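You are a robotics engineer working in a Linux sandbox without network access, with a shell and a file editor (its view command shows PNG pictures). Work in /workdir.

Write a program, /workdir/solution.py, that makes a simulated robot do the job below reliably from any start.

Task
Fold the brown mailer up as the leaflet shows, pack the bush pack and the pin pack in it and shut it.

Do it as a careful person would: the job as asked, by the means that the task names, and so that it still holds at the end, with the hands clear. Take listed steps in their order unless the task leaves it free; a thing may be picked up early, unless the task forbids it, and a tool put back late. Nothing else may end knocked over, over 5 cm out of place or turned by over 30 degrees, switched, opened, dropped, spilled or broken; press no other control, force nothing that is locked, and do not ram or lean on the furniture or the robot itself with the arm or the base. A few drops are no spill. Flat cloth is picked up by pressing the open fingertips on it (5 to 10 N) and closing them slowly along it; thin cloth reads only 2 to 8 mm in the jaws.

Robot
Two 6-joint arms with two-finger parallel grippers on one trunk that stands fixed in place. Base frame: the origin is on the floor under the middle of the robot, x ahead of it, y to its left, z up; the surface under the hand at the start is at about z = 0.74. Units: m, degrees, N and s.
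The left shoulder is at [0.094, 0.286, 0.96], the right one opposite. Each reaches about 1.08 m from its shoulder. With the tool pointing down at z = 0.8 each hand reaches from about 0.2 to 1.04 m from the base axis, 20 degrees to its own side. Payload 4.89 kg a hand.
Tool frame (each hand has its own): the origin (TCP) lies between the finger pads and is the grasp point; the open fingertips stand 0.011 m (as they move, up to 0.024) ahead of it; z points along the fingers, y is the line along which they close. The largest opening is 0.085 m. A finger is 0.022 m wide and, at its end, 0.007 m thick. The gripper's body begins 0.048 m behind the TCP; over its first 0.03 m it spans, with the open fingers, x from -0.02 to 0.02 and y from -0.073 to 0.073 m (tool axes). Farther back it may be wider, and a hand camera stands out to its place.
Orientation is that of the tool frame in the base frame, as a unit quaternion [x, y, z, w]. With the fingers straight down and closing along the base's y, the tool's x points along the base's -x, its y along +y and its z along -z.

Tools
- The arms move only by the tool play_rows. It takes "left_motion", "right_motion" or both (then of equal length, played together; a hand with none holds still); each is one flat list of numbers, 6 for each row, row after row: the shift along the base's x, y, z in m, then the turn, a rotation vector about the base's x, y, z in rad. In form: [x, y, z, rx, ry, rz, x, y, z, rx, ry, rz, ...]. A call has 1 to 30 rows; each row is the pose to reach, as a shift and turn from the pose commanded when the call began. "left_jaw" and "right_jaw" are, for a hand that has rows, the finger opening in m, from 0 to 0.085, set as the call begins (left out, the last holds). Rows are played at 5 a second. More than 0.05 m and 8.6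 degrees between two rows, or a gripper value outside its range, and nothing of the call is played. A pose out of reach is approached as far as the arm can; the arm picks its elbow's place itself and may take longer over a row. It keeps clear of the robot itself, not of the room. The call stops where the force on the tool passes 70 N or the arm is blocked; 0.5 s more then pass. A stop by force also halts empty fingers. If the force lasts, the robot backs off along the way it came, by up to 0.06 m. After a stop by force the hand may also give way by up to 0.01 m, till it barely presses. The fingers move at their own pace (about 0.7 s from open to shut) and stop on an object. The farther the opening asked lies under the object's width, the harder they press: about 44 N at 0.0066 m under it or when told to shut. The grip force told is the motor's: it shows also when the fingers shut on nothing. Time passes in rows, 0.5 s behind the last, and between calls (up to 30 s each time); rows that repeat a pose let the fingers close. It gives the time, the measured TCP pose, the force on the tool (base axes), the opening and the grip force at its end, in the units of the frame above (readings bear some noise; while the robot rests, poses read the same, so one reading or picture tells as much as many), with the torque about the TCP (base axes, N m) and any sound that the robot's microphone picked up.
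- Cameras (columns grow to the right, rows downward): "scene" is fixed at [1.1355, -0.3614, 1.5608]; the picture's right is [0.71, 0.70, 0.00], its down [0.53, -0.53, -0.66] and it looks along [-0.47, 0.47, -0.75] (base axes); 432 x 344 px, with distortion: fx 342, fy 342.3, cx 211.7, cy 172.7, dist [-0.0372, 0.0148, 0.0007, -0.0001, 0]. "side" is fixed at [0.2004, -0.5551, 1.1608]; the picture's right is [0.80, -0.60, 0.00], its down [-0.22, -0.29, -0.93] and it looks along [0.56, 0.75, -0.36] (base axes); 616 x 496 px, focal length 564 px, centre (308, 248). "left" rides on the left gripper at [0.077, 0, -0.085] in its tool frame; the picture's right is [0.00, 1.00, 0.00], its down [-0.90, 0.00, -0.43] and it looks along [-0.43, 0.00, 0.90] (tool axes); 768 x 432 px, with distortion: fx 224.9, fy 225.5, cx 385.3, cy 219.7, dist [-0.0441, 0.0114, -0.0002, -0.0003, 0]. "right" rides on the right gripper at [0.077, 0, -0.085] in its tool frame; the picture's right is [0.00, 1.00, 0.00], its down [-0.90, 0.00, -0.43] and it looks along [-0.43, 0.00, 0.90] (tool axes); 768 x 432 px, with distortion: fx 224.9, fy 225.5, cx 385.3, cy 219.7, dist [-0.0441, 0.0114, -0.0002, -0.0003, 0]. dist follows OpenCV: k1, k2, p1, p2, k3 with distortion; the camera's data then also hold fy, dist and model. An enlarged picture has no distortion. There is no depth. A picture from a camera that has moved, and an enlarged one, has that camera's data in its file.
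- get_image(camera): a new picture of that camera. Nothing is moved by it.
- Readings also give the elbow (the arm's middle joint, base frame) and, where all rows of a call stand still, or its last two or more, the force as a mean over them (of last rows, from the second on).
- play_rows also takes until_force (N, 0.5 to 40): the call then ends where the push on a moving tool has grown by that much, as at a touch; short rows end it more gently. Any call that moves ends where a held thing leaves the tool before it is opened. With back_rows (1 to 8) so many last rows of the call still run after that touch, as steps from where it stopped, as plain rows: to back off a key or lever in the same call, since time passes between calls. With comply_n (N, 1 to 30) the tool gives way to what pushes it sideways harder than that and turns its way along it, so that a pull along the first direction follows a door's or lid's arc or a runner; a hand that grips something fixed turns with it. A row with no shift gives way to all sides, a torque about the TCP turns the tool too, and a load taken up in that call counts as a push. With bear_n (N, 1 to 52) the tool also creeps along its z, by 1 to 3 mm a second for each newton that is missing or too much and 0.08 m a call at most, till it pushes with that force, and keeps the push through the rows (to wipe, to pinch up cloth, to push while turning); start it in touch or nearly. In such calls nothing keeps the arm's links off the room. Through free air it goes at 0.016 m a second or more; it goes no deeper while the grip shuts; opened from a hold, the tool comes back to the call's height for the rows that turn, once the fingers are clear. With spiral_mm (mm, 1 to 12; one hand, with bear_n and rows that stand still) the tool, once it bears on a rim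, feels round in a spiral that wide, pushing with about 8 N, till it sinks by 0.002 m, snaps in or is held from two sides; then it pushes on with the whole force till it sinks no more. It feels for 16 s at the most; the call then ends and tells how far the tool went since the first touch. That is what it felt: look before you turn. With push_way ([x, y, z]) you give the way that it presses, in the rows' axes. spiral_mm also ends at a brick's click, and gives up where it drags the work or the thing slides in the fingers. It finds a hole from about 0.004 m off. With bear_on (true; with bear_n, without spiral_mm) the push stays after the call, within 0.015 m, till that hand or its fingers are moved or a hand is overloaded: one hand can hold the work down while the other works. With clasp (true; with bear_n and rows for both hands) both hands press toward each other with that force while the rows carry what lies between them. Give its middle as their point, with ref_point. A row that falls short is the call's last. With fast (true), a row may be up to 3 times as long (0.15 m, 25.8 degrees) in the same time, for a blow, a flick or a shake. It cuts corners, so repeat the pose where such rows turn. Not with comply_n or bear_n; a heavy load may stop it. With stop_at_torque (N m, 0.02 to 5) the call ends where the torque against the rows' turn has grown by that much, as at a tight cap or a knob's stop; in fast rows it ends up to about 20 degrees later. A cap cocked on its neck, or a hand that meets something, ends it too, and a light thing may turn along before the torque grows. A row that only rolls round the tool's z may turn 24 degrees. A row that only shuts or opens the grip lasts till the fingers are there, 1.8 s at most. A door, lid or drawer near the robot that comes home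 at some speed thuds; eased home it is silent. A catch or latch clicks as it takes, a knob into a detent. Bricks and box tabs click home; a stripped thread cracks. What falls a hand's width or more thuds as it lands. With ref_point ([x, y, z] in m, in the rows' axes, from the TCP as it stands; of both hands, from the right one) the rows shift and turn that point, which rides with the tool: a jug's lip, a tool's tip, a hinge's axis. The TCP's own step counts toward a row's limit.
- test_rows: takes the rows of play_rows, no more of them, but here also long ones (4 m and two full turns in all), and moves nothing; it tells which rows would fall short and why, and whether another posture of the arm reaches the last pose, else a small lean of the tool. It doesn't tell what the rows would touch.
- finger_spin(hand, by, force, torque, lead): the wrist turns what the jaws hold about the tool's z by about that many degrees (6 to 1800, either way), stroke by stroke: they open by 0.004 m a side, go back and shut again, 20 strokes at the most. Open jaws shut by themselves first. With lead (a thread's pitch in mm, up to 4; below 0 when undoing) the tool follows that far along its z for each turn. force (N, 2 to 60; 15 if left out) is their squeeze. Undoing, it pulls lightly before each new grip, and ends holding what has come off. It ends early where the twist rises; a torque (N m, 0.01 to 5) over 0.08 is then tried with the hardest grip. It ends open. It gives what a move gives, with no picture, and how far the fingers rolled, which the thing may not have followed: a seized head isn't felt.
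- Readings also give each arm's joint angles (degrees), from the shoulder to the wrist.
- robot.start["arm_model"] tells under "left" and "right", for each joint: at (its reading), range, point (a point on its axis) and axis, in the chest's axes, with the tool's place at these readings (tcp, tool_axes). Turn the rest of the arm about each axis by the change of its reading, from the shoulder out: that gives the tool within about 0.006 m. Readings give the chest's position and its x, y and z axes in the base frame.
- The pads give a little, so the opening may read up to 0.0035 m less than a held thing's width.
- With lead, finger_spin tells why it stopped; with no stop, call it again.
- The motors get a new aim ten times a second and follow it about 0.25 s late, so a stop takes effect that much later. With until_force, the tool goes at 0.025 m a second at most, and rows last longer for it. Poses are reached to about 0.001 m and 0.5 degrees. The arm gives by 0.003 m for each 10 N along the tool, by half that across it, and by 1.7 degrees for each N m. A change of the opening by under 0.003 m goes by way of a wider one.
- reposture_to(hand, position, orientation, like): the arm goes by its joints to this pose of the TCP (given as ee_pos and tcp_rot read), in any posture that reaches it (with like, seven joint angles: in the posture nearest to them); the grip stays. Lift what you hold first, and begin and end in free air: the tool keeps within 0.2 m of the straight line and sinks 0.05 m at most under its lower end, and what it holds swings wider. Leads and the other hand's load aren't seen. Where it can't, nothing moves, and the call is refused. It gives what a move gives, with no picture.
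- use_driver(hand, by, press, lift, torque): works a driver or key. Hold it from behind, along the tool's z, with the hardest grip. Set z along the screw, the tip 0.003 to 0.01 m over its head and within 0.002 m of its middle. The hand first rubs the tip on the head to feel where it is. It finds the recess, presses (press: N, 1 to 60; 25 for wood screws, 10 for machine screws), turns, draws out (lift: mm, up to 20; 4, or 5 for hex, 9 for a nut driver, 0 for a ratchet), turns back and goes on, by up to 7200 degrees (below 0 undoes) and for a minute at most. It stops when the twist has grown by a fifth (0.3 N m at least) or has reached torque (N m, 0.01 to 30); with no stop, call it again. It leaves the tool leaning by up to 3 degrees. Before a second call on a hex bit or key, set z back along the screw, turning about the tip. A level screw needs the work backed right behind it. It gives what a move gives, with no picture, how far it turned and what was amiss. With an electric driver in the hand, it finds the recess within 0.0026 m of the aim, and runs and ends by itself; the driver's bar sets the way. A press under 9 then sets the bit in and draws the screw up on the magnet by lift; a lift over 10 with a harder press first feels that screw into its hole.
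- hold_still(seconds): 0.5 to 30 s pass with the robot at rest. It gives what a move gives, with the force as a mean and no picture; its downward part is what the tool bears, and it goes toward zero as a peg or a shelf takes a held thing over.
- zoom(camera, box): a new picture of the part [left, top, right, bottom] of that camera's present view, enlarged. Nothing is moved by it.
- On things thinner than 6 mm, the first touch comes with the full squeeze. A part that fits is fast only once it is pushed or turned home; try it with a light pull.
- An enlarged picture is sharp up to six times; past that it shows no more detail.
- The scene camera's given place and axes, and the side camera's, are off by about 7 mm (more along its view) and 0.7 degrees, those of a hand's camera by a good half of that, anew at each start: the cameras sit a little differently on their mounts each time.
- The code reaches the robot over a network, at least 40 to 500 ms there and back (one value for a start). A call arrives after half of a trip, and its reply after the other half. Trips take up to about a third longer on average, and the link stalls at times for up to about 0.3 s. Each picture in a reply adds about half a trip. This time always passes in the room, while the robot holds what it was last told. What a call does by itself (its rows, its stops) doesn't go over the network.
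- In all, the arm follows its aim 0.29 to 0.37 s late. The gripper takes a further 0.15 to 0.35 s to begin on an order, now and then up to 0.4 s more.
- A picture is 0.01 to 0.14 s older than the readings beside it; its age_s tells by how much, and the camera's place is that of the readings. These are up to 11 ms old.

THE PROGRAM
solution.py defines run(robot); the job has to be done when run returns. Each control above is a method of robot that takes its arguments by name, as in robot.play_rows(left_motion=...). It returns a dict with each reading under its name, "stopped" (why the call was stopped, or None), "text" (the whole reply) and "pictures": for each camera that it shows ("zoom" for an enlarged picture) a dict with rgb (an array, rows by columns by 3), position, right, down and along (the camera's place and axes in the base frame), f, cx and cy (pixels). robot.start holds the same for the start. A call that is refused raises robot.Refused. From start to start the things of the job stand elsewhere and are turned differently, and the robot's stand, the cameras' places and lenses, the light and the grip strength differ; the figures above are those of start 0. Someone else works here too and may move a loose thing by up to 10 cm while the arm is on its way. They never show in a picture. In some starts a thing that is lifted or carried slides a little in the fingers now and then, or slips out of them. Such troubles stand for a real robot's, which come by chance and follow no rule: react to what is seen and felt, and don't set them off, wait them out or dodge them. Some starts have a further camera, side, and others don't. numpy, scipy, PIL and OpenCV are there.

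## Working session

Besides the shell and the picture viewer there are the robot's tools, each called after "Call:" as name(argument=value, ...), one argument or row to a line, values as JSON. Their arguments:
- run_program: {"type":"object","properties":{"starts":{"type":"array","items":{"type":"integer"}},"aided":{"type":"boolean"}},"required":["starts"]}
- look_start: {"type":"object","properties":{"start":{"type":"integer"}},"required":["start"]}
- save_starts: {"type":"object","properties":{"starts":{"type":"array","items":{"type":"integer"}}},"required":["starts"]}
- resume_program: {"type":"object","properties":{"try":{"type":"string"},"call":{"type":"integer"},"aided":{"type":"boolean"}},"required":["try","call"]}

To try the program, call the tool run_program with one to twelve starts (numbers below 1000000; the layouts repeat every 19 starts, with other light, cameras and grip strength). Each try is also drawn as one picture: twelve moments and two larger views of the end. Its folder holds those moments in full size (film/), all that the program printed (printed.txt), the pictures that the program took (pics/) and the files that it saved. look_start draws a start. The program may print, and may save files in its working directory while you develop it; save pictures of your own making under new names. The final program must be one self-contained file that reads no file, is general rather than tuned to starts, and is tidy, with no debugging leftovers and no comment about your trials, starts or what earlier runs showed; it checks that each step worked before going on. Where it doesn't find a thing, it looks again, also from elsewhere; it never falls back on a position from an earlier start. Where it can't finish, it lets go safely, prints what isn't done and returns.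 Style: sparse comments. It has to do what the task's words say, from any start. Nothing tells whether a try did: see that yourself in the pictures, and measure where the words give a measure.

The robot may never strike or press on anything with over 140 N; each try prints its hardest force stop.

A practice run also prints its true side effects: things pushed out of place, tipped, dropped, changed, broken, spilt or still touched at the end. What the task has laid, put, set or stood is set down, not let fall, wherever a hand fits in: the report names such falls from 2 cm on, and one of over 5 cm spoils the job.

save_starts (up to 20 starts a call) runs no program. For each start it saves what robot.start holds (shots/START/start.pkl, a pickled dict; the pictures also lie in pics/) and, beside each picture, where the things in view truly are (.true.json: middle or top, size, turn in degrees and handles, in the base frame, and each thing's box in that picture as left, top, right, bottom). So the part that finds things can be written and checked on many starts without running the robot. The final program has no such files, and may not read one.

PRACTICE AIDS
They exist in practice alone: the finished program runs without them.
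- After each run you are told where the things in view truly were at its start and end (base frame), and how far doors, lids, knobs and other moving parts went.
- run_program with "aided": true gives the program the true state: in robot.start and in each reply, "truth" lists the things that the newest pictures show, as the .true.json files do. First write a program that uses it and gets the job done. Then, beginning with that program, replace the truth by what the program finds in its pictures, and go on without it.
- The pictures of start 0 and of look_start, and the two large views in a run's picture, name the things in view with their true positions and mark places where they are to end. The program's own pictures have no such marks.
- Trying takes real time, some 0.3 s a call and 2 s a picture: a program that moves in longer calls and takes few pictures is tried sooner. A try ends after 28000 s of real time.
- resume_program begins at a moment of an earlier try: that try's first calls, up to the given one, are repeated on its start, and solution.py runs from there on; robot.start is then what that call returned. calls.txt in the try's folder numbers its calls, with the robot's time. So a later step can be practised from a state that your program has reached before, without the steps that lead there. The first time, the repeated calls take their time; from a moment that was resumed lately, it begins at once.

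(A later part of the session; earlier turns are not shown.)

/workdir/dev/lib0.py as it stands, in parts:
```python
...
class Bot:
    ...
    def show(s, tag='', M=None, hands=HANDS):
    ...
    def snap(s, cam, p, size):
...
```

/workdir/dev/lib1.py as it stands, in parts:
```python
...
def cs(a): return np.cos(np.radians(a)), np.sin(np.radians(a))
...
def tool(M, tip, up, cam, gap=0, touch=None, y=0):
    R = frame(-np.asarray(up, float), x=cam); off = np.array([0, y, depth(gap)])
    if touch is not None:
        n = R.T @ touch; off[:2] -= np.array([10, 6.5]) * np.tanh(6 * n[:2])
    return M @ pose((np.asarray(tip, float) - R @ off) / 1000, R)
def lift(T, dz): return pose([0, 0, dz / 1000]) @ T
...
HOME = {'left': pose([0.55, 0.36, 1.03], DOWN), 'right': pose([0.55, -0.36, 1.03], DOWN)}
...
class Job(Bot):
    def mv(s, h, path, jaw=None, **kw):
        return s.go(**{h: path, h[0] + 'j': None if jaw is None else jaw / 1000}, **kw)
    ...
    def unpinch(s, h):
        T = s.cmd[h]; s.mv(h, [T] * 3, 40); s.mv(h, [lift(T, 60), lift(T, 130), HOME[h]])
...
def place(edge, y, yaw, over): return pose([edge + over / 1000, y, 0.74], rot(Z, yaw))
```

View /workdir/pics/leaf.png

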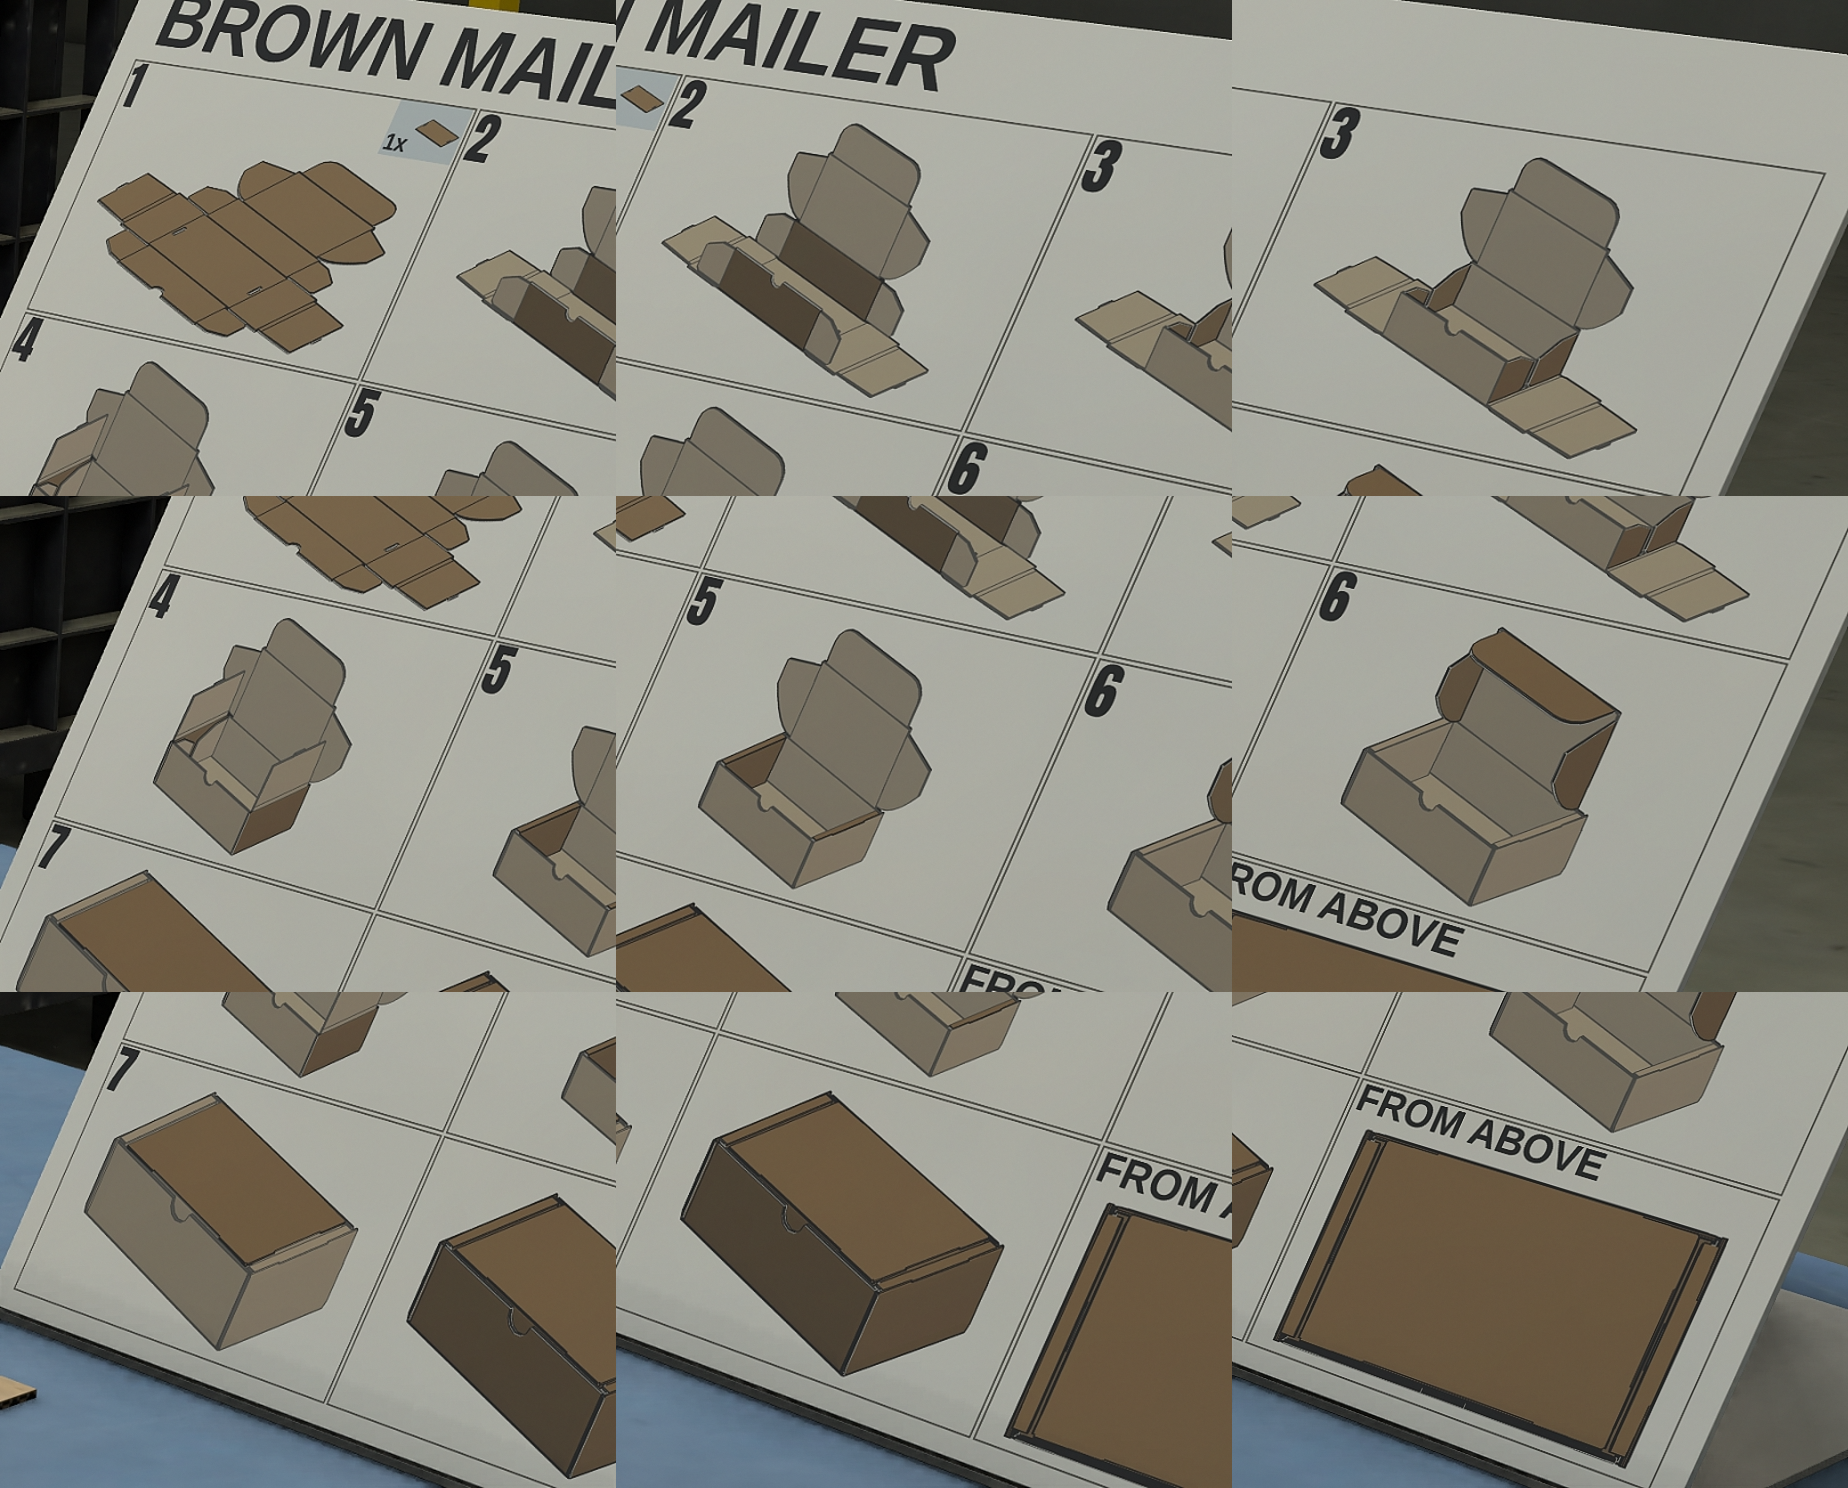

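```bash
cd /workdir; cat runs/016_start8/printed.txt | cut -c1-240; cat runs/015_start8/printed.txt | cut -c1-240
```

```text
[pinched] 162s bw=86 fw=89 lbe=-13 lfe=-12 llw=2 l=1 rfe=-12 tf=1 box[0.727, -0.003, 0.742] -90.0 t0 |l p-57.0,-51.2,60.2 F0.2,0.8,0.0 g3.0 |r p358.3,-176.9,285.9 F-0.3,0.3,0.0 g85.1
[moved] 164s bw=84 fw=89 lbe=-13 lfe=-12 llw=2 rfe=-12 tf=1 box[0.67, 0.0, 0.742] -90.0 t1 |l p-56.7,-50.7,61.0 F0.2,-0.0,0.4 g3.0 |r p361.3,-119.9,285.8 F0.7,-0.2,0.1 g85.1
[swung] 173s bw=82 fw=89 lfe=-12 rbe=146 rfe=-12 row=1 box[0.671, 0.001, 0.742] -90.0 t0 |r p74.0,18.5,28.1 F-0.7,-0.9,0.1
[swung] 184s bw=82 fw=89 lbe=-13 lfe=-12 rbe=76 rfe=152 row=1 box[0.67, 0.001, 0.742] -90.0 t1 |r p75.3,-21.6,28.6 F1.1,0.3,-0.3
[ears] 187s bw=81 fw=89 lbe=-13 lfe=-12 llw=2 rbe=76 rfe=79 row=1 box[0.67, 0.0, 0.742] -90.0 t0
calls 11
[under] 190s bw=81 fw=89 lbe=-13 lfe=-12 llw=2 rfe=79 row=1 |r p206.9,-59.1,-19.9 F-0.3,0.1,-0.2
[upright] 195s bw=78 fw=88 lbe=-13 lfe=-12 rbe=88 rfe=89 riw=5 row=84 rwt=6 box[0.671, 0.001, 0.742] -90.0 t1 |r p115.6,-23.8,117.8 F0.7,0.1,-0.1
[over] 200s bw=78 fw=89 lfe=-12 rbe=93 rfe=90 riw=33 row=90 rwt=60 box[0.67, 0.001, 0.742] -90.0 t0 |r p48.4,-7.0,85.0 F1.6,1.0,1.5
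[rest] 203s bw=78 fw=89 lbe=-13 lfe=-12 llw=2 rbe=76 rfe=85 riw=14 row=48 rwt=28 box[0.67, 0.0, 0.742] -90.0 t1
calls 15
[fork] 205s bw=77 fw=89 lbe=-13 lfe=-12 rbe=83 rfe=88 riw=14 row=69 rwt=32 box[0.67, 0.001, 0.742] -90.0 t0 |r p139.0,-10.6,57.6 F1.0,0.1,0.6 g37.9
[upright] 208s bw=77 fw=89 lfe=-12 rbe=91 rfe=90 riw=19 row=90 rwt=41 |r p90.8,-10.4,81.9 F3.0,-0.5,0.6 g37.9
[turned] 211s bw=78 fw=89 lfe=-12 rbe=95 rfe=90 riw=42 row=90 rwt=66 |r p69.9,-9.9,76.3 F2.3,0.1,1.7 g38.6
[down] 214s bw=78 fw=89 lfe=-12 rbe=96 rfe=90 riw=68 row=90 rwt=70 box[0.67, 0.001, 0.742] -90.0 t1 |r p69.7,-10.4,51.2 F3.6,-1.3,5.0 g39.2
left the tool
[g20] 216s bw=78 fw=90 lbe=-13 lfe=-12 rbe=89 rfe=89 riw=98 row=89 rwt=65 box[0.67, 0.002, 0.742] -90.0 t1 |r p78.9,-10.4,46.7 F3.9,-0.4,4.6 g20.3
[squeezed] 218s bw=79 fw=90 lbe=-13 lfe=-12 rbe=90 rfe=90 riw=114 row=90 rwt=66 box[0.67, 0.002, 0.743] -90.0 t1 |r p83.8,-10.5,45.4 F5.8,2.0,7.0 g9.4
[rolled] 221s bw=79 fw=89 lfe=-12 rbe=77 rfe=85 riw=59 row=51 rwt=37 box[0.67, 0.0, 0.742] -90.0 t1
calls 24
[steer] 2s  box[0.758, 0.027, 0.741] -96.0 t0
[slid] 10s  box[0.728, -0.001, 0.741] -95.0 t0 |l p711.7,-13.8,766.9 F1.2,2.7,6.1 |r p549.7,-358.2,1030.6 F-0.4,0.2,0.6
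[steer] 11s  box[0.727, -0.002, 0.742] -95.0 t0
[slid] 21s  box[0.726, -0.053, 0.742] -41.0 t0 |l p678.3,57.9,767.1 F1.8,0.7,4.9 |r p890.1,-154.9,766.6 F-2.1,-3.2,7.5
[steer] 22s 
[slid] 32s  box[0.703, -0.067, 0.742] -6.0 t0 |l p699.7,166.8,766.7 F2.2,0.3,5.2 |r p807.0,-147.5,766.8 F-0.8,-2.8,7.6
[steer] 33s  box[0.703, -0.067, 0.741] -6.0 t0
[slid] 39s  box[0.699, -0.068, 0.742] -1.0 t0 |l p702.3,167.4,766.8 F2.9,-0.5,6.9 |r p806.9,-147.9,767.0 F-0.5,-1.3,6.3
[steer] 41s 
calls 18
[under] 53s  box[0.699, -0.068, 0.741] -1.0 t0 |l p-123.3,159.4,-23.8 F0.3,-0.4,0.2 |r p21.8,-19.4,16.7 F-3.1,-1.4,14.6 g76.8
[up] 58s bw=86 fw=1 llw=3 l=7 box[0.702, -0.068, 0.741] -2.0 t0 |l p-90.4,77.4,123.4 F-0.0,0.5,-1.0 |r p23.0,-19.2,16.8 F-0.1,-2.0,14.3 g76.3
left the tool
[hold2] 70s bw=37 llw=2 l=1 box[0.701, -0.068, 0.741] -2.0 t0 |l p-78.5,113.8,25.1 F0.6,-0.5,0.8 |r p16.2,-98.0,20.4 F-2.3,1.4,17.6 g76.1
[over] 75s bw=138 fw=3 lbe=-3 llw=2 low=-1 l=1 box[0.701, -0.069, 0.744] -2.0 t3 |l p-28.6,27.7,61.0 F1.0,6.2,2.5 |r p16.2,-98.3,20.4 F-1.7,0.9,17.8 g76.1
[pressed] 88s bw=147 lbe=-26 llw=2 low=-1 l=-6 rbe=-26 tf=-1 box[0.702, -0.069, 0.741] -2.0 t0 |l p-28.4,20.8,52.4 F-0.1,4.0,9.9 |r p16.2,-99.1,20.4 F-1.5,-1.0,16.1 g76.4
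left the tool
[wall] 99s lbe=-12 llw=2 low=-1 tf=-1
calls 33
[gripped] 106s bw=88 lbe=-12 llw=2 low=-1 rbe=-12 tf=1 box[0.702, -0.068, 0.742] -1.0 t0 |r p-3.5,59.0,209.9 F-0.0,0.5,0.2 g2.9
[carried] 114s bw=86 lbe=-12 llw=2 l=1 rbe=-12 tf=1 box[0.726, -0.003, 0.742] -89.0 t0
calls 40
[under] 127s bw=86 l=1 rbe=-12 tf=1 |l p63.5,-129.6,-11.4 F0.4,-0.9,-0.4 |r p143.5,17.7,15.5 F0.4,-1.0,17.5 g85.9
[over] 135s bw=86 fw=137 lfe=-2 l=1 rbe=-12 rfe=-3 tf=1 box[0.727, -0.003, 0.741] -90.0 t0 |l p41.4,-32.3,55.1 F0.1,-3.7,4.0 |r p143.9,18.5,15.6 F0.5,1.8,16.3 g85.9
[pressed] 147s bw=86 fw=148 lfe=-28 l=1 rbe=-12 rfe=-28 tf=1 |l p41.6,-25.8,47.3 F1.7,-1.5,11.4 |r p144.0,18.5,15.6 F0.0,1.6,16.3 g85.9
[wall] 155s lbe=-12 lfe=-13 llw=2 rbe=-12 rfe=-13 box[0.727, -0.003, 0.742] -90.0 t0
calls 49
```

```bash
cd /workdir; cut -c1-150 runs/016_start8/calls.txt | tail -32; cat dev/mk.sh
```

```text
48 146.4 s hold_still
49 147.9 s play_rows
50 150.9 s play_rows
51 154.6 s play_rows
52 158.2 s play_rows
53 159.6 s play_rows
54 161.7 s play_rows
55 163.5 s play_rows
56 165.6 s play_rows
57 167.4 s play_rows
58 173.1 s play_rows
59 176.2 s play_rows
60 178.0 s play_rows
61 183.8 s play_rows
62 186.7 s play_rows
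63 189.9 s play_rows
64 195.4 s play_rows
65 200.0 s play_rows
66 202.6 s play_rows
67 204.9 s play_rows
68 208.2 s play_rows
69 211.2 s play_rows
70 213.6 s play_rows
71 214.8 s play_rows
72 216.4 s play_rows
73 218.0 s play_rows
74 219.7 s play_rows
75 221.3 s play_rows
76 221.4 s get_image
77 221.5 s zoom
78 221.6 s get_image
79 221.7 s zoom
#!/bin/bash
cd /workdir; cat "$@" > solution.py; python3 -c "import ast;ast.parse(open('solution.py').read())"
```

```bash
cd /workdir; cat > dev/e12.py <<'EOF'
def run(robot):
    b = Job(robot); M = place(0.65, 0, -90, 19); h = 'right'; sx = 1
    def at(r, gap, x=86, e=90):
        up = [sx * cs(e)[0], -0.12, cs(e)[1]]
        return tool(M, [sx * x, -8, r], up, -Y, gap)
    b.mv(h, [at(24, 24, 80)] * 3, 24); b.show('g24', M, [h])
    b.mv(h, [at(24, 14, 84)] * 3, 14); b.show('g14', M, [h])
    b.mv(h, [at(24, 10, 85)] * 3, 8); b.show('g8', M, [h])
    for r in (21, 18, 14, 10):
        b.mv(h, at(r, 10, 85), v=0.002, hold=1); b.show('r%d' % r, M, [h]); print(b.last['right_gripper_force'])
    b.mv(h, [b.cmd[h]] * 3, 30); b.show('open', M, [h]); b.mv(h, lift(b.cmd[h], 80), v=0.02); b.show('rolled', M, [])
    b.snap('scene', M[:3,3]+[0,0,0.05], 0.25)
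EOF
dev/mk.sh dev/lib0.py dev/lib1.py dev/e12.py
```

```text
(no output)
```

Call:
resume_program(
  try="016_start8",
  call=70,
  aided=true,
)

```text
start 8: the program ran to its end; ended at 230 s after 13 calls; force stops 0; side effects: spares box front is still touched; picture: runs/018_start8/film.png
truly, at the start (base frame, m): brown mailer middle [0.758, 0.027, 0.741], turned -96.0 degrees; bush pack middle [0.817, 0.412, 0.748], turned -3.0 degrees; brown mailer inside top [0.762, 0.026, 0.743], turned -96.0 degrees; pin pack middle [0.767, -0.313, 0.748], turned -168.0 degrees; brown mailer left inner wall middle [0.776, 0.207, 0.741], turned to -0.0 degrees (shut 90.0, open 0.0); brown mailer left wall top middle [0.773, 0.176, 0.741], turned to -0.0 degrees (shut 90.0, open 0.0); brown mailer left front ear middle [0.69, 0.142, 0.741], turned to -0.0 degrees (shut 90.0, open 0.0); brown mailer right inner wall middle [0.739, -0.154, 0.741], turned to -0.0 degrees (shut 90.0, open 0.0); brown mailer left outer wall middle [0.77, 0.143, 0.741], turned to -0.0 degrees (shut 90.0, open 0.0); brown mailer right front ear middle [0.668, -0.072, 0.741], turned to -0.0 degrees (shut 90.0, open 0.0); brown mailer right wall top middle [0.743, -0.122, 0.741], turned to -0.0 degrees (shut 90.0, open 0.0); brown mailer right outer wall middle [0.746, -0.09, 0.741], turned to -0.0 degrees (shut 90.0, open 0.0); brown mailer left back ear middle [0.848, 0.125, 0.741], turned to 0.0 degrees (shut 90.0, open 0.0); brown mailer front wall middle [0.678, 0.035, 0.741], turned to 0.0 degrees (shut 90.0, open 0.0); brown mailer right back ear middle [0.826, -0.088, 0.741], turned to 0.0 degrees (shut 90.0, open 0.0); brown mailer left lid wing middle [0.927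, 0.108, 0.741], turned to 0.0 degrees (shut 90.0, open 0.0)
truly, at the end (base frame, m): brown mailer middle [0.67, -0.002, 0.742], turned -90.0 degrees; bush pack middle [0.817, 0.412, 0.748], turned -3.0 degrees; brown mailer inside top [0.674, -0.002, 0.743], turned -90.0 degrees; pin pack middle [0.767, -0.313, 0.748], turned -168.0 degrees; brown mailer right inner wall middle [0.67, -0.1, 0.805], turned to 66.0 degrees (shut 90.0, open 0.0); brown mailer left front ear middle [0.614, 0.106, 0.77], turned to -12.2 degrees (shut 90.0, open 0.0); brown mailer front wall middle [0.618, -0.001, 0.771], turned to 88.9 degrees (shut 90.0, open 0.0); brown mailer right wall top middle [0.67, -0.126, 0.791], turned to 39.4 degrees (shut 90.0, open 0.0); brown mailer right lid wing middle [0.739, -0.1, 0.848], turned to 0.1 degrees (shut 90.0, open 0.0); brown mailer right front ear middle [0.64, -0.088, 0.77], turned to 85.4 degrees (shut 90.0, open 0.0); brown mailer right outer wall middle [0.67, -0.108, 0.765], turned to 51.1 degrees (shut 90.0, open 0.0); brown mailer right back ear middle [0.704, -0.091, 0.772], turned to 79.2 degrees (shut 90.0, open 0.0); brown mailer left outer wall middle [0.67, 0.116, 0.742], turned to 0.7 degrees (shut 90.0, open 0.0); brown mailer lid middle [0.739, -0.002, 0.848], turned to 0.4 degrees (shut 90.0, open 0.0); brown mailer left wall top middle [0.67, 0.148, 0.743], turned to 0.1 degrees (shut 90.0, open 0.0); brown mailer back wall middle [0.726, -0.002, 0.77], turned to 81.0 degrees (shut 90.0, open 0.0)
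truly, parts that move: brown mailer left inner wall turns from 90 (shut) to 0 (open) degrees: -0 at the start, -0 to -0 on the way, -0 at the end; brown mailer left wall top turns from 90 (shut) to 0 (open) degrees: -0 at the start, -0 to 0.1 on the way, 0.1 at the end; brown mailer left front ear turns from 90 (shut) to 0 (open) degrees: -0 at the start, -12.3 to -0 on the way, -12.2 at the end; brown mailer right inner wall turns from 90 (shut) to 0 (open) degrees: -0 at the start, -0 to 112 on the way, 66 at the end; brown mailer left outer wall turns from 90 (shut) to 0 (open) degrees: -0 at the start, -0 to 0.8 on the way, 0.7 at the end; brown mailer right front ear turns from 90 (shut) to 0 (open) degrees: -0 at the start, -12.3 to 152.1 on the way, 85.4 at the end; brown mailer right wall top turns from 90 (shut) to 0 (open) degrees: -0 at the start, -0 to 74.5 on the way, 39.4 at the end; brown mailer right outer wall turns from 90 (shut) to 0 (open) degrees: -0 at the start, -0 to 90.4 on the way, 51.1 at the end
left the tool
left the tool
[g24] 216s bw=80 fw=90 lfe=-12 low=1 rbe=91 rfe=89 riw=87 row=90 rwt=71 box[0.67, -0.001, 0.742] -90.0 t0 |r p78.6,-11.2,48.7 F1.0,0.6,2.3 g24.4
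[g14] 218s bw=80 fw=90 lbe=-13 lfe=-12 low=1 rbe=90 rfe=90 riw=101 row=90 rwt=72 box[0.67, 0.0, 0.742] -90.0 t0 |r p83.4,-11.3,48.7 F2.5,0.8,1.0 g14.2
[g8] 220s bw=81 fw=90 lbe=-13 lfe=-12 low=1 rbe=90 rfe=90 riw=112 row=90 rwt=68 |r p85.3,-11.0,48.6 F3.3,0.6,-0.9 g9.2
[r21] 221s bw=81 fw=90 lbe=-13 lfe=-12 low=1 rbe=90 rfe=90 riw=112 row=90 rwt=68 |r p85.1,-11.0,48.5 F4.1,-0.6,6.7 g9.2
5.5
[r18] 223s bw=81 fw=90 lbe=-13 lfe=-12 low=1 rbe=90 rfe=90 riw=112 row=90 rwt=68 |r p84.9,-10.5,44.6 F4.2,-1.0,8.8 g9.2
6.0
[r14] 224s bw=81 fw=90 lbe=-13 lfe=-12 low=1 rbe=90 rfe=90 riw=112 row=90 rwt=68 |r p84.7,-10.4,42.0 F4.3,-0.2,7.9 g9.2
5.8
[r10] 225s bw=81 fw=90 lbe=-13 lfe=-12 low=1 rbe=90 rfe=90 riw=112 row=90 rwt=68 |r p85.0,-10.0,38.5 F3.5,-0.6,7.9 g9.2
5.8
[open] 228s bw=81 fw=89 lbe=-13 lfe=-12 low=1 rbe=89 rfe=89 riw=102 row=89 rwt=64 box[0.67, -0.002, 0.742] -90.0 t0 |r p85.5,-10.2,38.4 F-1.0,0.1,1.2 g29.8
[rolled] 230s bw=81 fw=89 lfe=-12 low=1 rbe=79 rfe=85 riw=66 row=51 rwt=39
```

```bash
cd /workdir; cat > dev/e12.py <<'EOF'
def run(robot):
    b = Job(robot); M = place(0.65, 0, -90, 19); h = 'right'; sx = 1
    def at(r, gap, x=86, e=90):
        up = [sx * cs(e)[0], -0.12, cs(e)[1]]
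        return tool(M, [sx * x, -8, r], up, -Y, gap)
    b.unpinch('left')
    nu = lambda x, y: tool(M, [-x, y, 118], [-1, 0, 0.7], -Y, touch=Y)
    b.mv('left', [nu(170, 20), nu(170, 110), nu(110, 110)], 0); b.mv('left', nu(110, 48), v=0.008, hold=1); b.show('nudge', M)
    for g, x in ((24, 80), (18, 82), (14, 84), (11, 85), (8, 85)):
        b.mv(h, [at(24, g, x)] * 3, g); b.show('g%d' % g, M, [h])
    b.mv('left', [nu(110, 75), nu(170, 75), HOME['left']])
    b.mv(h, [b.cmd[h]] * 3, 30); b.show('open', M, [h]); b.mv(h, lift(b.cmd[h], 80), v=0.02); b.show('rolled', M, [])
    b.snap('scene', M[:3,3]+[0,0,0.05], 0.25)
EOF
dev/mk.sh dev/lib0.py dev/lib1.py dev/e12.py
```

```text
(no output)
```

Call:
resume_program(
  try="016_start8",
  call=70,
  aided=true,
)

```text
start 8: the program ran to its end; ended at 241 s after 14 calls; force stops 0; side effects: none; picture: runs/019_start8/film.png
truly, at the start (base frame, m): brown mailer middle [0.758, 0.027, 0.741], turned -96.0 degrees; bush pack middle [0.817, 0.412, 0.748], turned -3.0 degrees; brown mailer inside top [0.762, 0.026, 0.743], turned -96.0 degrees; pin pack middle [0.767, -0.313, 0.748], turned -168.0 degrees; brown mailer left inner wall middle [0.776, 0.207, 0.741], turned to -0.0 degrees (shut 90.0, open 0.0); brown mailer left wall top middle [0.773, 0.176, 0.741], turned to -0.0 degrees (shut 90.0, open 0.0); brown mailer left front ear middle [0.69, 0.142, 0.741], turned to -0.0 degrees (shut 90.0, open 0.0); brown mailer right inner wall middle [0.739, -0.154, 0.741], turned to -0.0 degrees (shut 90.0, open 0.0); brown mailer left outer wall middle [0.77, 0.143, 0.741], turned to -0.0 degrees (shut 90.0, open 0.0); brown mailer right front ear middle [0.668, -0.072, 0.741], turned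 to -0.0 degrees (shut 90.0, open 0.0); brown mailer right wall top middle [0.743, -0.122, 0.741], turned to -0.0 degrees (shut 90.0, open 0.0); brown mailer right outer wall middle [0.746, -0.09, 0.741], turned to -0.0 degrees (shut 90.0, open 0.0); brown mailer left back ear middle [0.848, 0.125, 0.741], turned to 0.0 degrees (shut 90.0, open 0.0); brown mailer front wall middle [0.678, 0.035, 0.741], turned to 0.0 degrees (shut 90.0, open 0.0); brown mailer right back ear middle [0.826, -0.088, 0.741], turned to 0.0 degrees (shut 90.0, open 0.0); brown mailer left lid wing middle [0.927, 0.108, 0.741], turned to 0.0 degrees (shut 90.0, open 0.0)
truly, at the end (base frame, m): brown mailer middle [0.67, 0.0, 0.741], turned -90.0 degrees; bush pack middle [0.817, 0.412, 0.748], turned -3.0 degrees; brown mailer inside top [0.674, 0.0, 0.743], turned -90.0 degrees; pin pack middle [0.767, -0.313, 0.748], turned -168.0 degrees; brown mailer right lid wing middle [0.72, -0.098, 0.85], turned to 0.1 degrees (shut 90.0, open 0.0); brown mailer right wall top middle [0.671, -0.085, 0.801], turned to 71.3 degrees (shut 90.0, open 0.0); brown mailer right inner wall middle [0.671, -0.081, 0.773], turned to 107.6 degrees (shut 90.0, open 0.0); brown mailer right outer wall middle [0.671, -0.088, 0.771], turned to 89.8 degrees (shut 90.0, open 0.0); brown mailer right front ear middle [0.641, -0.085, 0.77], turned to 89.5 degrees (shut 90.0, open 0.0); brown mailer right back ear middle [0.699, -0.085, 0.769], turned to 89.5 degrees (shut 90.0, open 0.0); brown mailer lid middle [0.72, 0.0, 0.849], turned to 0.8 degrees (shut 90.0, open 0.0); brown mailer tuck flap middle [0.717, 0.0, 0.925], turned to 0.9 degrees (shut 90.0, open 0.0); brown mailer front wall middle [0.618,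 0.0, 0.77], turned to 88.8 degrees (shut 90.0, open 0.0); brown mailer back wall middle [0.722, 0.0, 0.771], turned to 90.8 degrees (shut 90.0, open 0.0); brown mailer left lid wing middle [0.719, 0.099, 0.85], turned to 2.1 degrees (shut 90.0, open 0.0); brown mailer left front ear middle [0.614, 0.107, 0.769], turned to -12.2 degrees (shut 90.0, open 0.0)
truly, parts that move: brown mailer left inner wall turns from 90 (shut) to 0 (open) degrees: -0 at the start, -0 to -0 on the way, -0 at the end; brown mailer left wall top turns from 90 (shut) to 0 (open) degrees: -0 at the start, -0 to 0.1 on the way, 0.1 at the end; brown mailer left front ear turns from 90 (shut) to 0 (open) degrees: -0 at the start, -12.2 to -0 on the way, -12.2 at the end; brown mailer right inner wall turns from 90 (shut) to 0 (open) degrees: -0 at the start, -0 to 109.2 on the way, 107.6 at the end; brown mailer left outer wall turns from 90 (shut) to 0 (open) degrees: -0 at the start, -0 to 0.7 on the way, 0.5 at the end; brown mailer right front ear turns from 90 (shut) to 0 (open) degrees: -0 at the start, -0 to 90 on the way, 89.5 at the end; brown mailer right wall top turns from 90 (shut) to 0 (open) degrees: -0 at the start, -0 to 90.8 on the way, 71.3 at the end; brown mailer right outer wall turns from 90 (shut) to 0 (open) degrees: -0 at the start, -0 to 90.4 on the way, 89.8 at the end
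[nudge] 225s bw=88 fw=89 lbe=-13 llw=2 rbe=89 rfe=89 riw=64 row=87 rwt=77 tf=1 box[0.67, 0.004, 0.743] -88.0 t4 |l p-128.8,56.8,129.8 F-0.7,-0.8,-0.2 |r p69.1,-10.7,49.7 F0.2,-0.3,0.4 g38.5
[g24] 227s bw=88 fw=89 lbe=-13 llw=2 rbe=89 rfe=89 riw=72 row=89 rwt=91 tf=1 box[0.668, 0.002, 0.742] -88.0 t2 |r p78.4,-11.4,45.3 F-0.0,-0.5,0.9 g21.7
[g18] 229s bw=90 fw=89 lbe=-13 llw=2 l=1 rbe=89 rfe=89 riw=92 row=89 rwt=78 tf=1 box[0.668, 0.002, 0.742] -88.0 t1 |r p80.6,-11.6,45.0 F1.0,-0.8,0.3 g16.7
[g14] 230s bw=90 fw=89 lbe=-13 llw=2 l=1 rbe=89 rfe=89 riw=98 row=89 rwt=74 tf=1 box[0.668, 0.0, 0.742] -89.0 t1 |r p83.6,-11.3,45.0 F-0.1,-1.0,2.3 g15.1
[g11] 232s bw=91 fw=89 lbe=-13 llw=2 l=1 rbe=90 rfe=90 riw=108 row=90 rwt=70 tf=1 box[0.669, 0.0, 0.742] -89.0 t1 |r p84.4,-11.3,45.1 F0.4,0.3,0.4 g11.0
[g8] 233s bw=91 fw=89 lbe=-13 llw=3 l=1 rbe=90 rfe=90 riw=109 row=90 rwt=71 tf=1 box[0.669, 0.001, 0.742] -89.0 t1 |r p84.4,-11.5,45.2 F1.1,-0.5,0.3 g9.5
[open] 239s bw=91 fw=89 lfe=-12 llw=2 l=1 rbe=90 rfe=90 riw=108 row=90 rwt=71 tf=1 box[0.67, 0.0, 0.741] -90.0 t0 |r p84.4,-11.3,45.2 F-0.1,0.4,0.3 g30.0
[rolled] 240s bw=91 fw=89 lfe=-12 llw=2 l=1 rbe=90 rfe=90 riw=108 row=90 rwt=71 tf=1
```

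```bash
cd /workdir; tail -5 runs/019_start8/calls.txt; cat > dev/e12.py <<'EOF'
def run(robot):
    b = Job(robot); M = place(0.65, 0, -90, 20); h = 'right'; sx = 1
    T = lambda z: tool(M, [sx * 83, -3, z], [0, -0.12, 1], -Y, 0)
    b.mv(h, [T(110), T(70)], 0)
    for z in (63, 60, 57, 54):
        b.mv(h, T(z), v=0.002, hold=1); b.show('z%d' % z, M, [h])
    b.mv(h, lift(b.cmd[h], 80), v=0.02); b.show('rolled', M, [])
    b.snap('scene', M[:3,3]+[0,0,0.05], 0.25)
    b.mv(h, tool(M, [sx * 20, -70, 110], [0, -0.12, 1], -Y, 0), 85)
    robot.get_image(camera='right')
EOF
dev/mk.sh dev/lib0.py dev/lib1.py dev/e12.py
```

```text
80 236.4 s play_rows
81 238.7 s play_rows
82 240.3 s play_rows
83 240.4 s get_image
84 240.5 s zoom
```

Call:
resume_program(
  try="019_start8",
  call=82,
  aided=true,
)

```text
start 8: the program ran to its end; ended at 251 s after 10 calls; force stops 0; side effects: none; picture: runs/020_start8/film.png
truly, at the start (base frame, m): brown mailer middle [0.758, 0.027, 0.741], turned -96.0 degrees; bush pack middle [0.817, 0.412, 0.748], turned -3.0 degrees; brown mailer inside top [0.762, 0.026, 0.743], turned -96.0 degrees; pin pack middle [0.767, -0.313, 0.748], turned -168.0 degrees; brown mailer left inner wall middle [0.776, 0.207, 0.741], turned to -0.0 degrees (shut 90.0, open 0.0); brown mailer left wall top middle [0.773, 0.176, 0.741], turned to -0.0 degrees (shut 90.0, open 0.0); brown mailer left front ear middle [0.69, 0.142, 0.741], turned to -0.0 degrees (shut 90.0, open 0.0); brown mailer right inner wall middle [0.739, -0.154, 0.741], turned to -0.0 degrees (shut 90.0, open 0.0); brown mailer left outer wall middle [0.77, 0.143, 0.741], turned to -0.0 degrees (shut 90.0, open 0.0); brown mailer right front ear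 middle [0.668, -0.072, 0.741], turned to -0.0 degrees (shut 90.0, open 0.0); brown mailer right wall top middle [0.743, -0.122, 0.741], turned to -0.0 degrees (shut 90.0, open 0.0); brown mailer right outer wall middle [0.746, -0.09, 0.741], turned to -0.0 degrees (shut 90.0, open 0.0); brown mailer left back ear middle [0.848, 0.125, 0.741], turned to 0.0 degrees (shut 90.0, open 0.0); brown mailer front wall middle [0.678, 0.035, 0.741], turned to 0.0 degrees (shut 90.0, open 0.0); brown mailer right back ear middle [0.826, -0.088, 0.741], turned to 0.0 degrees (shut 90.0, open 0.0); brown mailer left lid wing middle [0.927, 0.108, 0.741], turned to 0.0 degrees (shut 90.0, open 0.0)
truly, at the end (base frame, m): brown mailer middle [0.67, 0.001, 0.741], turned -90.0 degrees; bush pack middle [0.817, 0.412, 0.748], turned -3.0 degrees; brown mailer inside top [0.674, 0.001, 0.743], turned -90.0 degrees; pin pack middle [0.767, -0.313, 0.748], turned -168.0 degrees; brown mailer front wall middle [0.618, 0.001, 0.77], turned to 88.7 degrees (shut 90.0, open 0.0); brown mailer right wall top middle [0.67, -0.085, 0.8], turned to 90.1 degrees (shut 90.0, open 0.0); brown mailer lid middle [0.72, 0.001, 0.849], turned to 1.2 degrees (shut 90.0, open 0.0); brown mailer tuck flap middle [0.717, 0.001, 0.925], turned to 0.9 degrees (shut 90.0, open 0.0); brown mailer right front ear middle [0.641, -0.085, 0.77], turned to 89.4 degrees (shut 90.0, open 0.0); brown mailer right inner wall middle [0.67, -0.081, 0.771], turned to 89.1 degrees (shut 90.0, open 0.0); brown mailer right outer wall middle [0.67, -0.088, 0.771], turned to 89.5 degrees (shut 90.0, open 0.0); brown mailer right lid wing middle [0.719, -0.098, 0.85], turned to 0.1 degrees (shut 90.0, open 0.0); brown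 mailer right back ear middle [0.699, -0.085, 0.769], turned to 89.4 degrees (shut 90.0, open 0.0); brown mailer back wall middle [0.721, 0.001, 0.771], turned to 90.6 degrees (shut 90.0, open 0.0); brown mailer left front ear middle [0.613, 0.107, 0.769], turned to -12.2 degrees (shut 90.0, open 0.0); brown mailer left lid wing middle [0.719, 0.099, 0.85], turned to 2.2 degrees (shut 90.0, open 0.0)
truly, parts that move: brown mailer left inner wall turns from 90 (shut) to 0 (open) degrees: -0 at the start, -0 to -0 on the way, -0 at the end; brown mailer left wall top turns from 90 (shut) to 0 (open) degrees: -0 at the start, -0 to 0.1 on the way, 0.1 at the end; brown mailer left front ear turns from 90 (shut) to 0 (open) degrees: -0 at the start, -12.2 to -0 on the way, -12.2 at the end; brown mailer right inner wall turns from 90 (shut) to 0 (open) degrees: -0 at the start, -0 to 110.1 on the way, 89.1 at the end; brown mailer left outer wall turns from 90 (shut) to 0 (open) degrees: -0 at the start, -0 to 0.7 on the way, 0.5 at the end; brown mailer right front ear turns from 90 (shut) to 0 (open) degrees: -0 at the start, -0 to 90 on the way, 89.4 at the end; brown mailer right wall top turns from 90 (shut) to 0 (open) degrees: -0 at the start, -0 to 91.3 on the way, 90.1 at the end; brown mailer right outer wall turns from 90 (shut) to 0 (open) degrees: -0 at the start, -0 to 90.4 on the way, 89.5 at the end
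[z63] 244s bw=91 fw=89 lfe=-12 llw=2 l=1 rbe=90 rfe=90 riw=105 row=90 rwt=74 tf=1 box[0.67, 0.001, 0.741] -90.0 t0 |r p81.7,-4.6,87.9 F-0.4,-0.5,-0.3
[z60] 245s bw=91 fw=89 lfe=-12 llw=2 l=1 rbe=90 rfe=89 riw=99 row=90 rwt=80 tf=1 box[0.67, 0.001, 0.742] -90.0 t0 |r p81.7,-4.7,86.6 F-1.5,-1.7,3.8 heard: click
[z57] 246s bw=91 fw=89 lfe=-12 llw=2 l=1 rbe=90 rfe=90 riw=98 row=90 rwt=82 tf=1 box[0.67, 0.001, 0.741] -90.0 t0 |r p81.3,-4.8,86.3 F-0.6,0.6,9.4
[z54] 248s bw=91 fw=89 lfe=-12 llw=2 l=1 rbe=90 rfe=90 riw=89 row=90 rwt=90 tf=1 |r p81.1,-4.7,85.1 F0.2,-0.0,14.1
[rolled] 249s bw=91 fw=89 lfe=-12 llw=2 l=1 rbe=89 rfe=89 riw=89 row=90 rwt=90 tf=1
```

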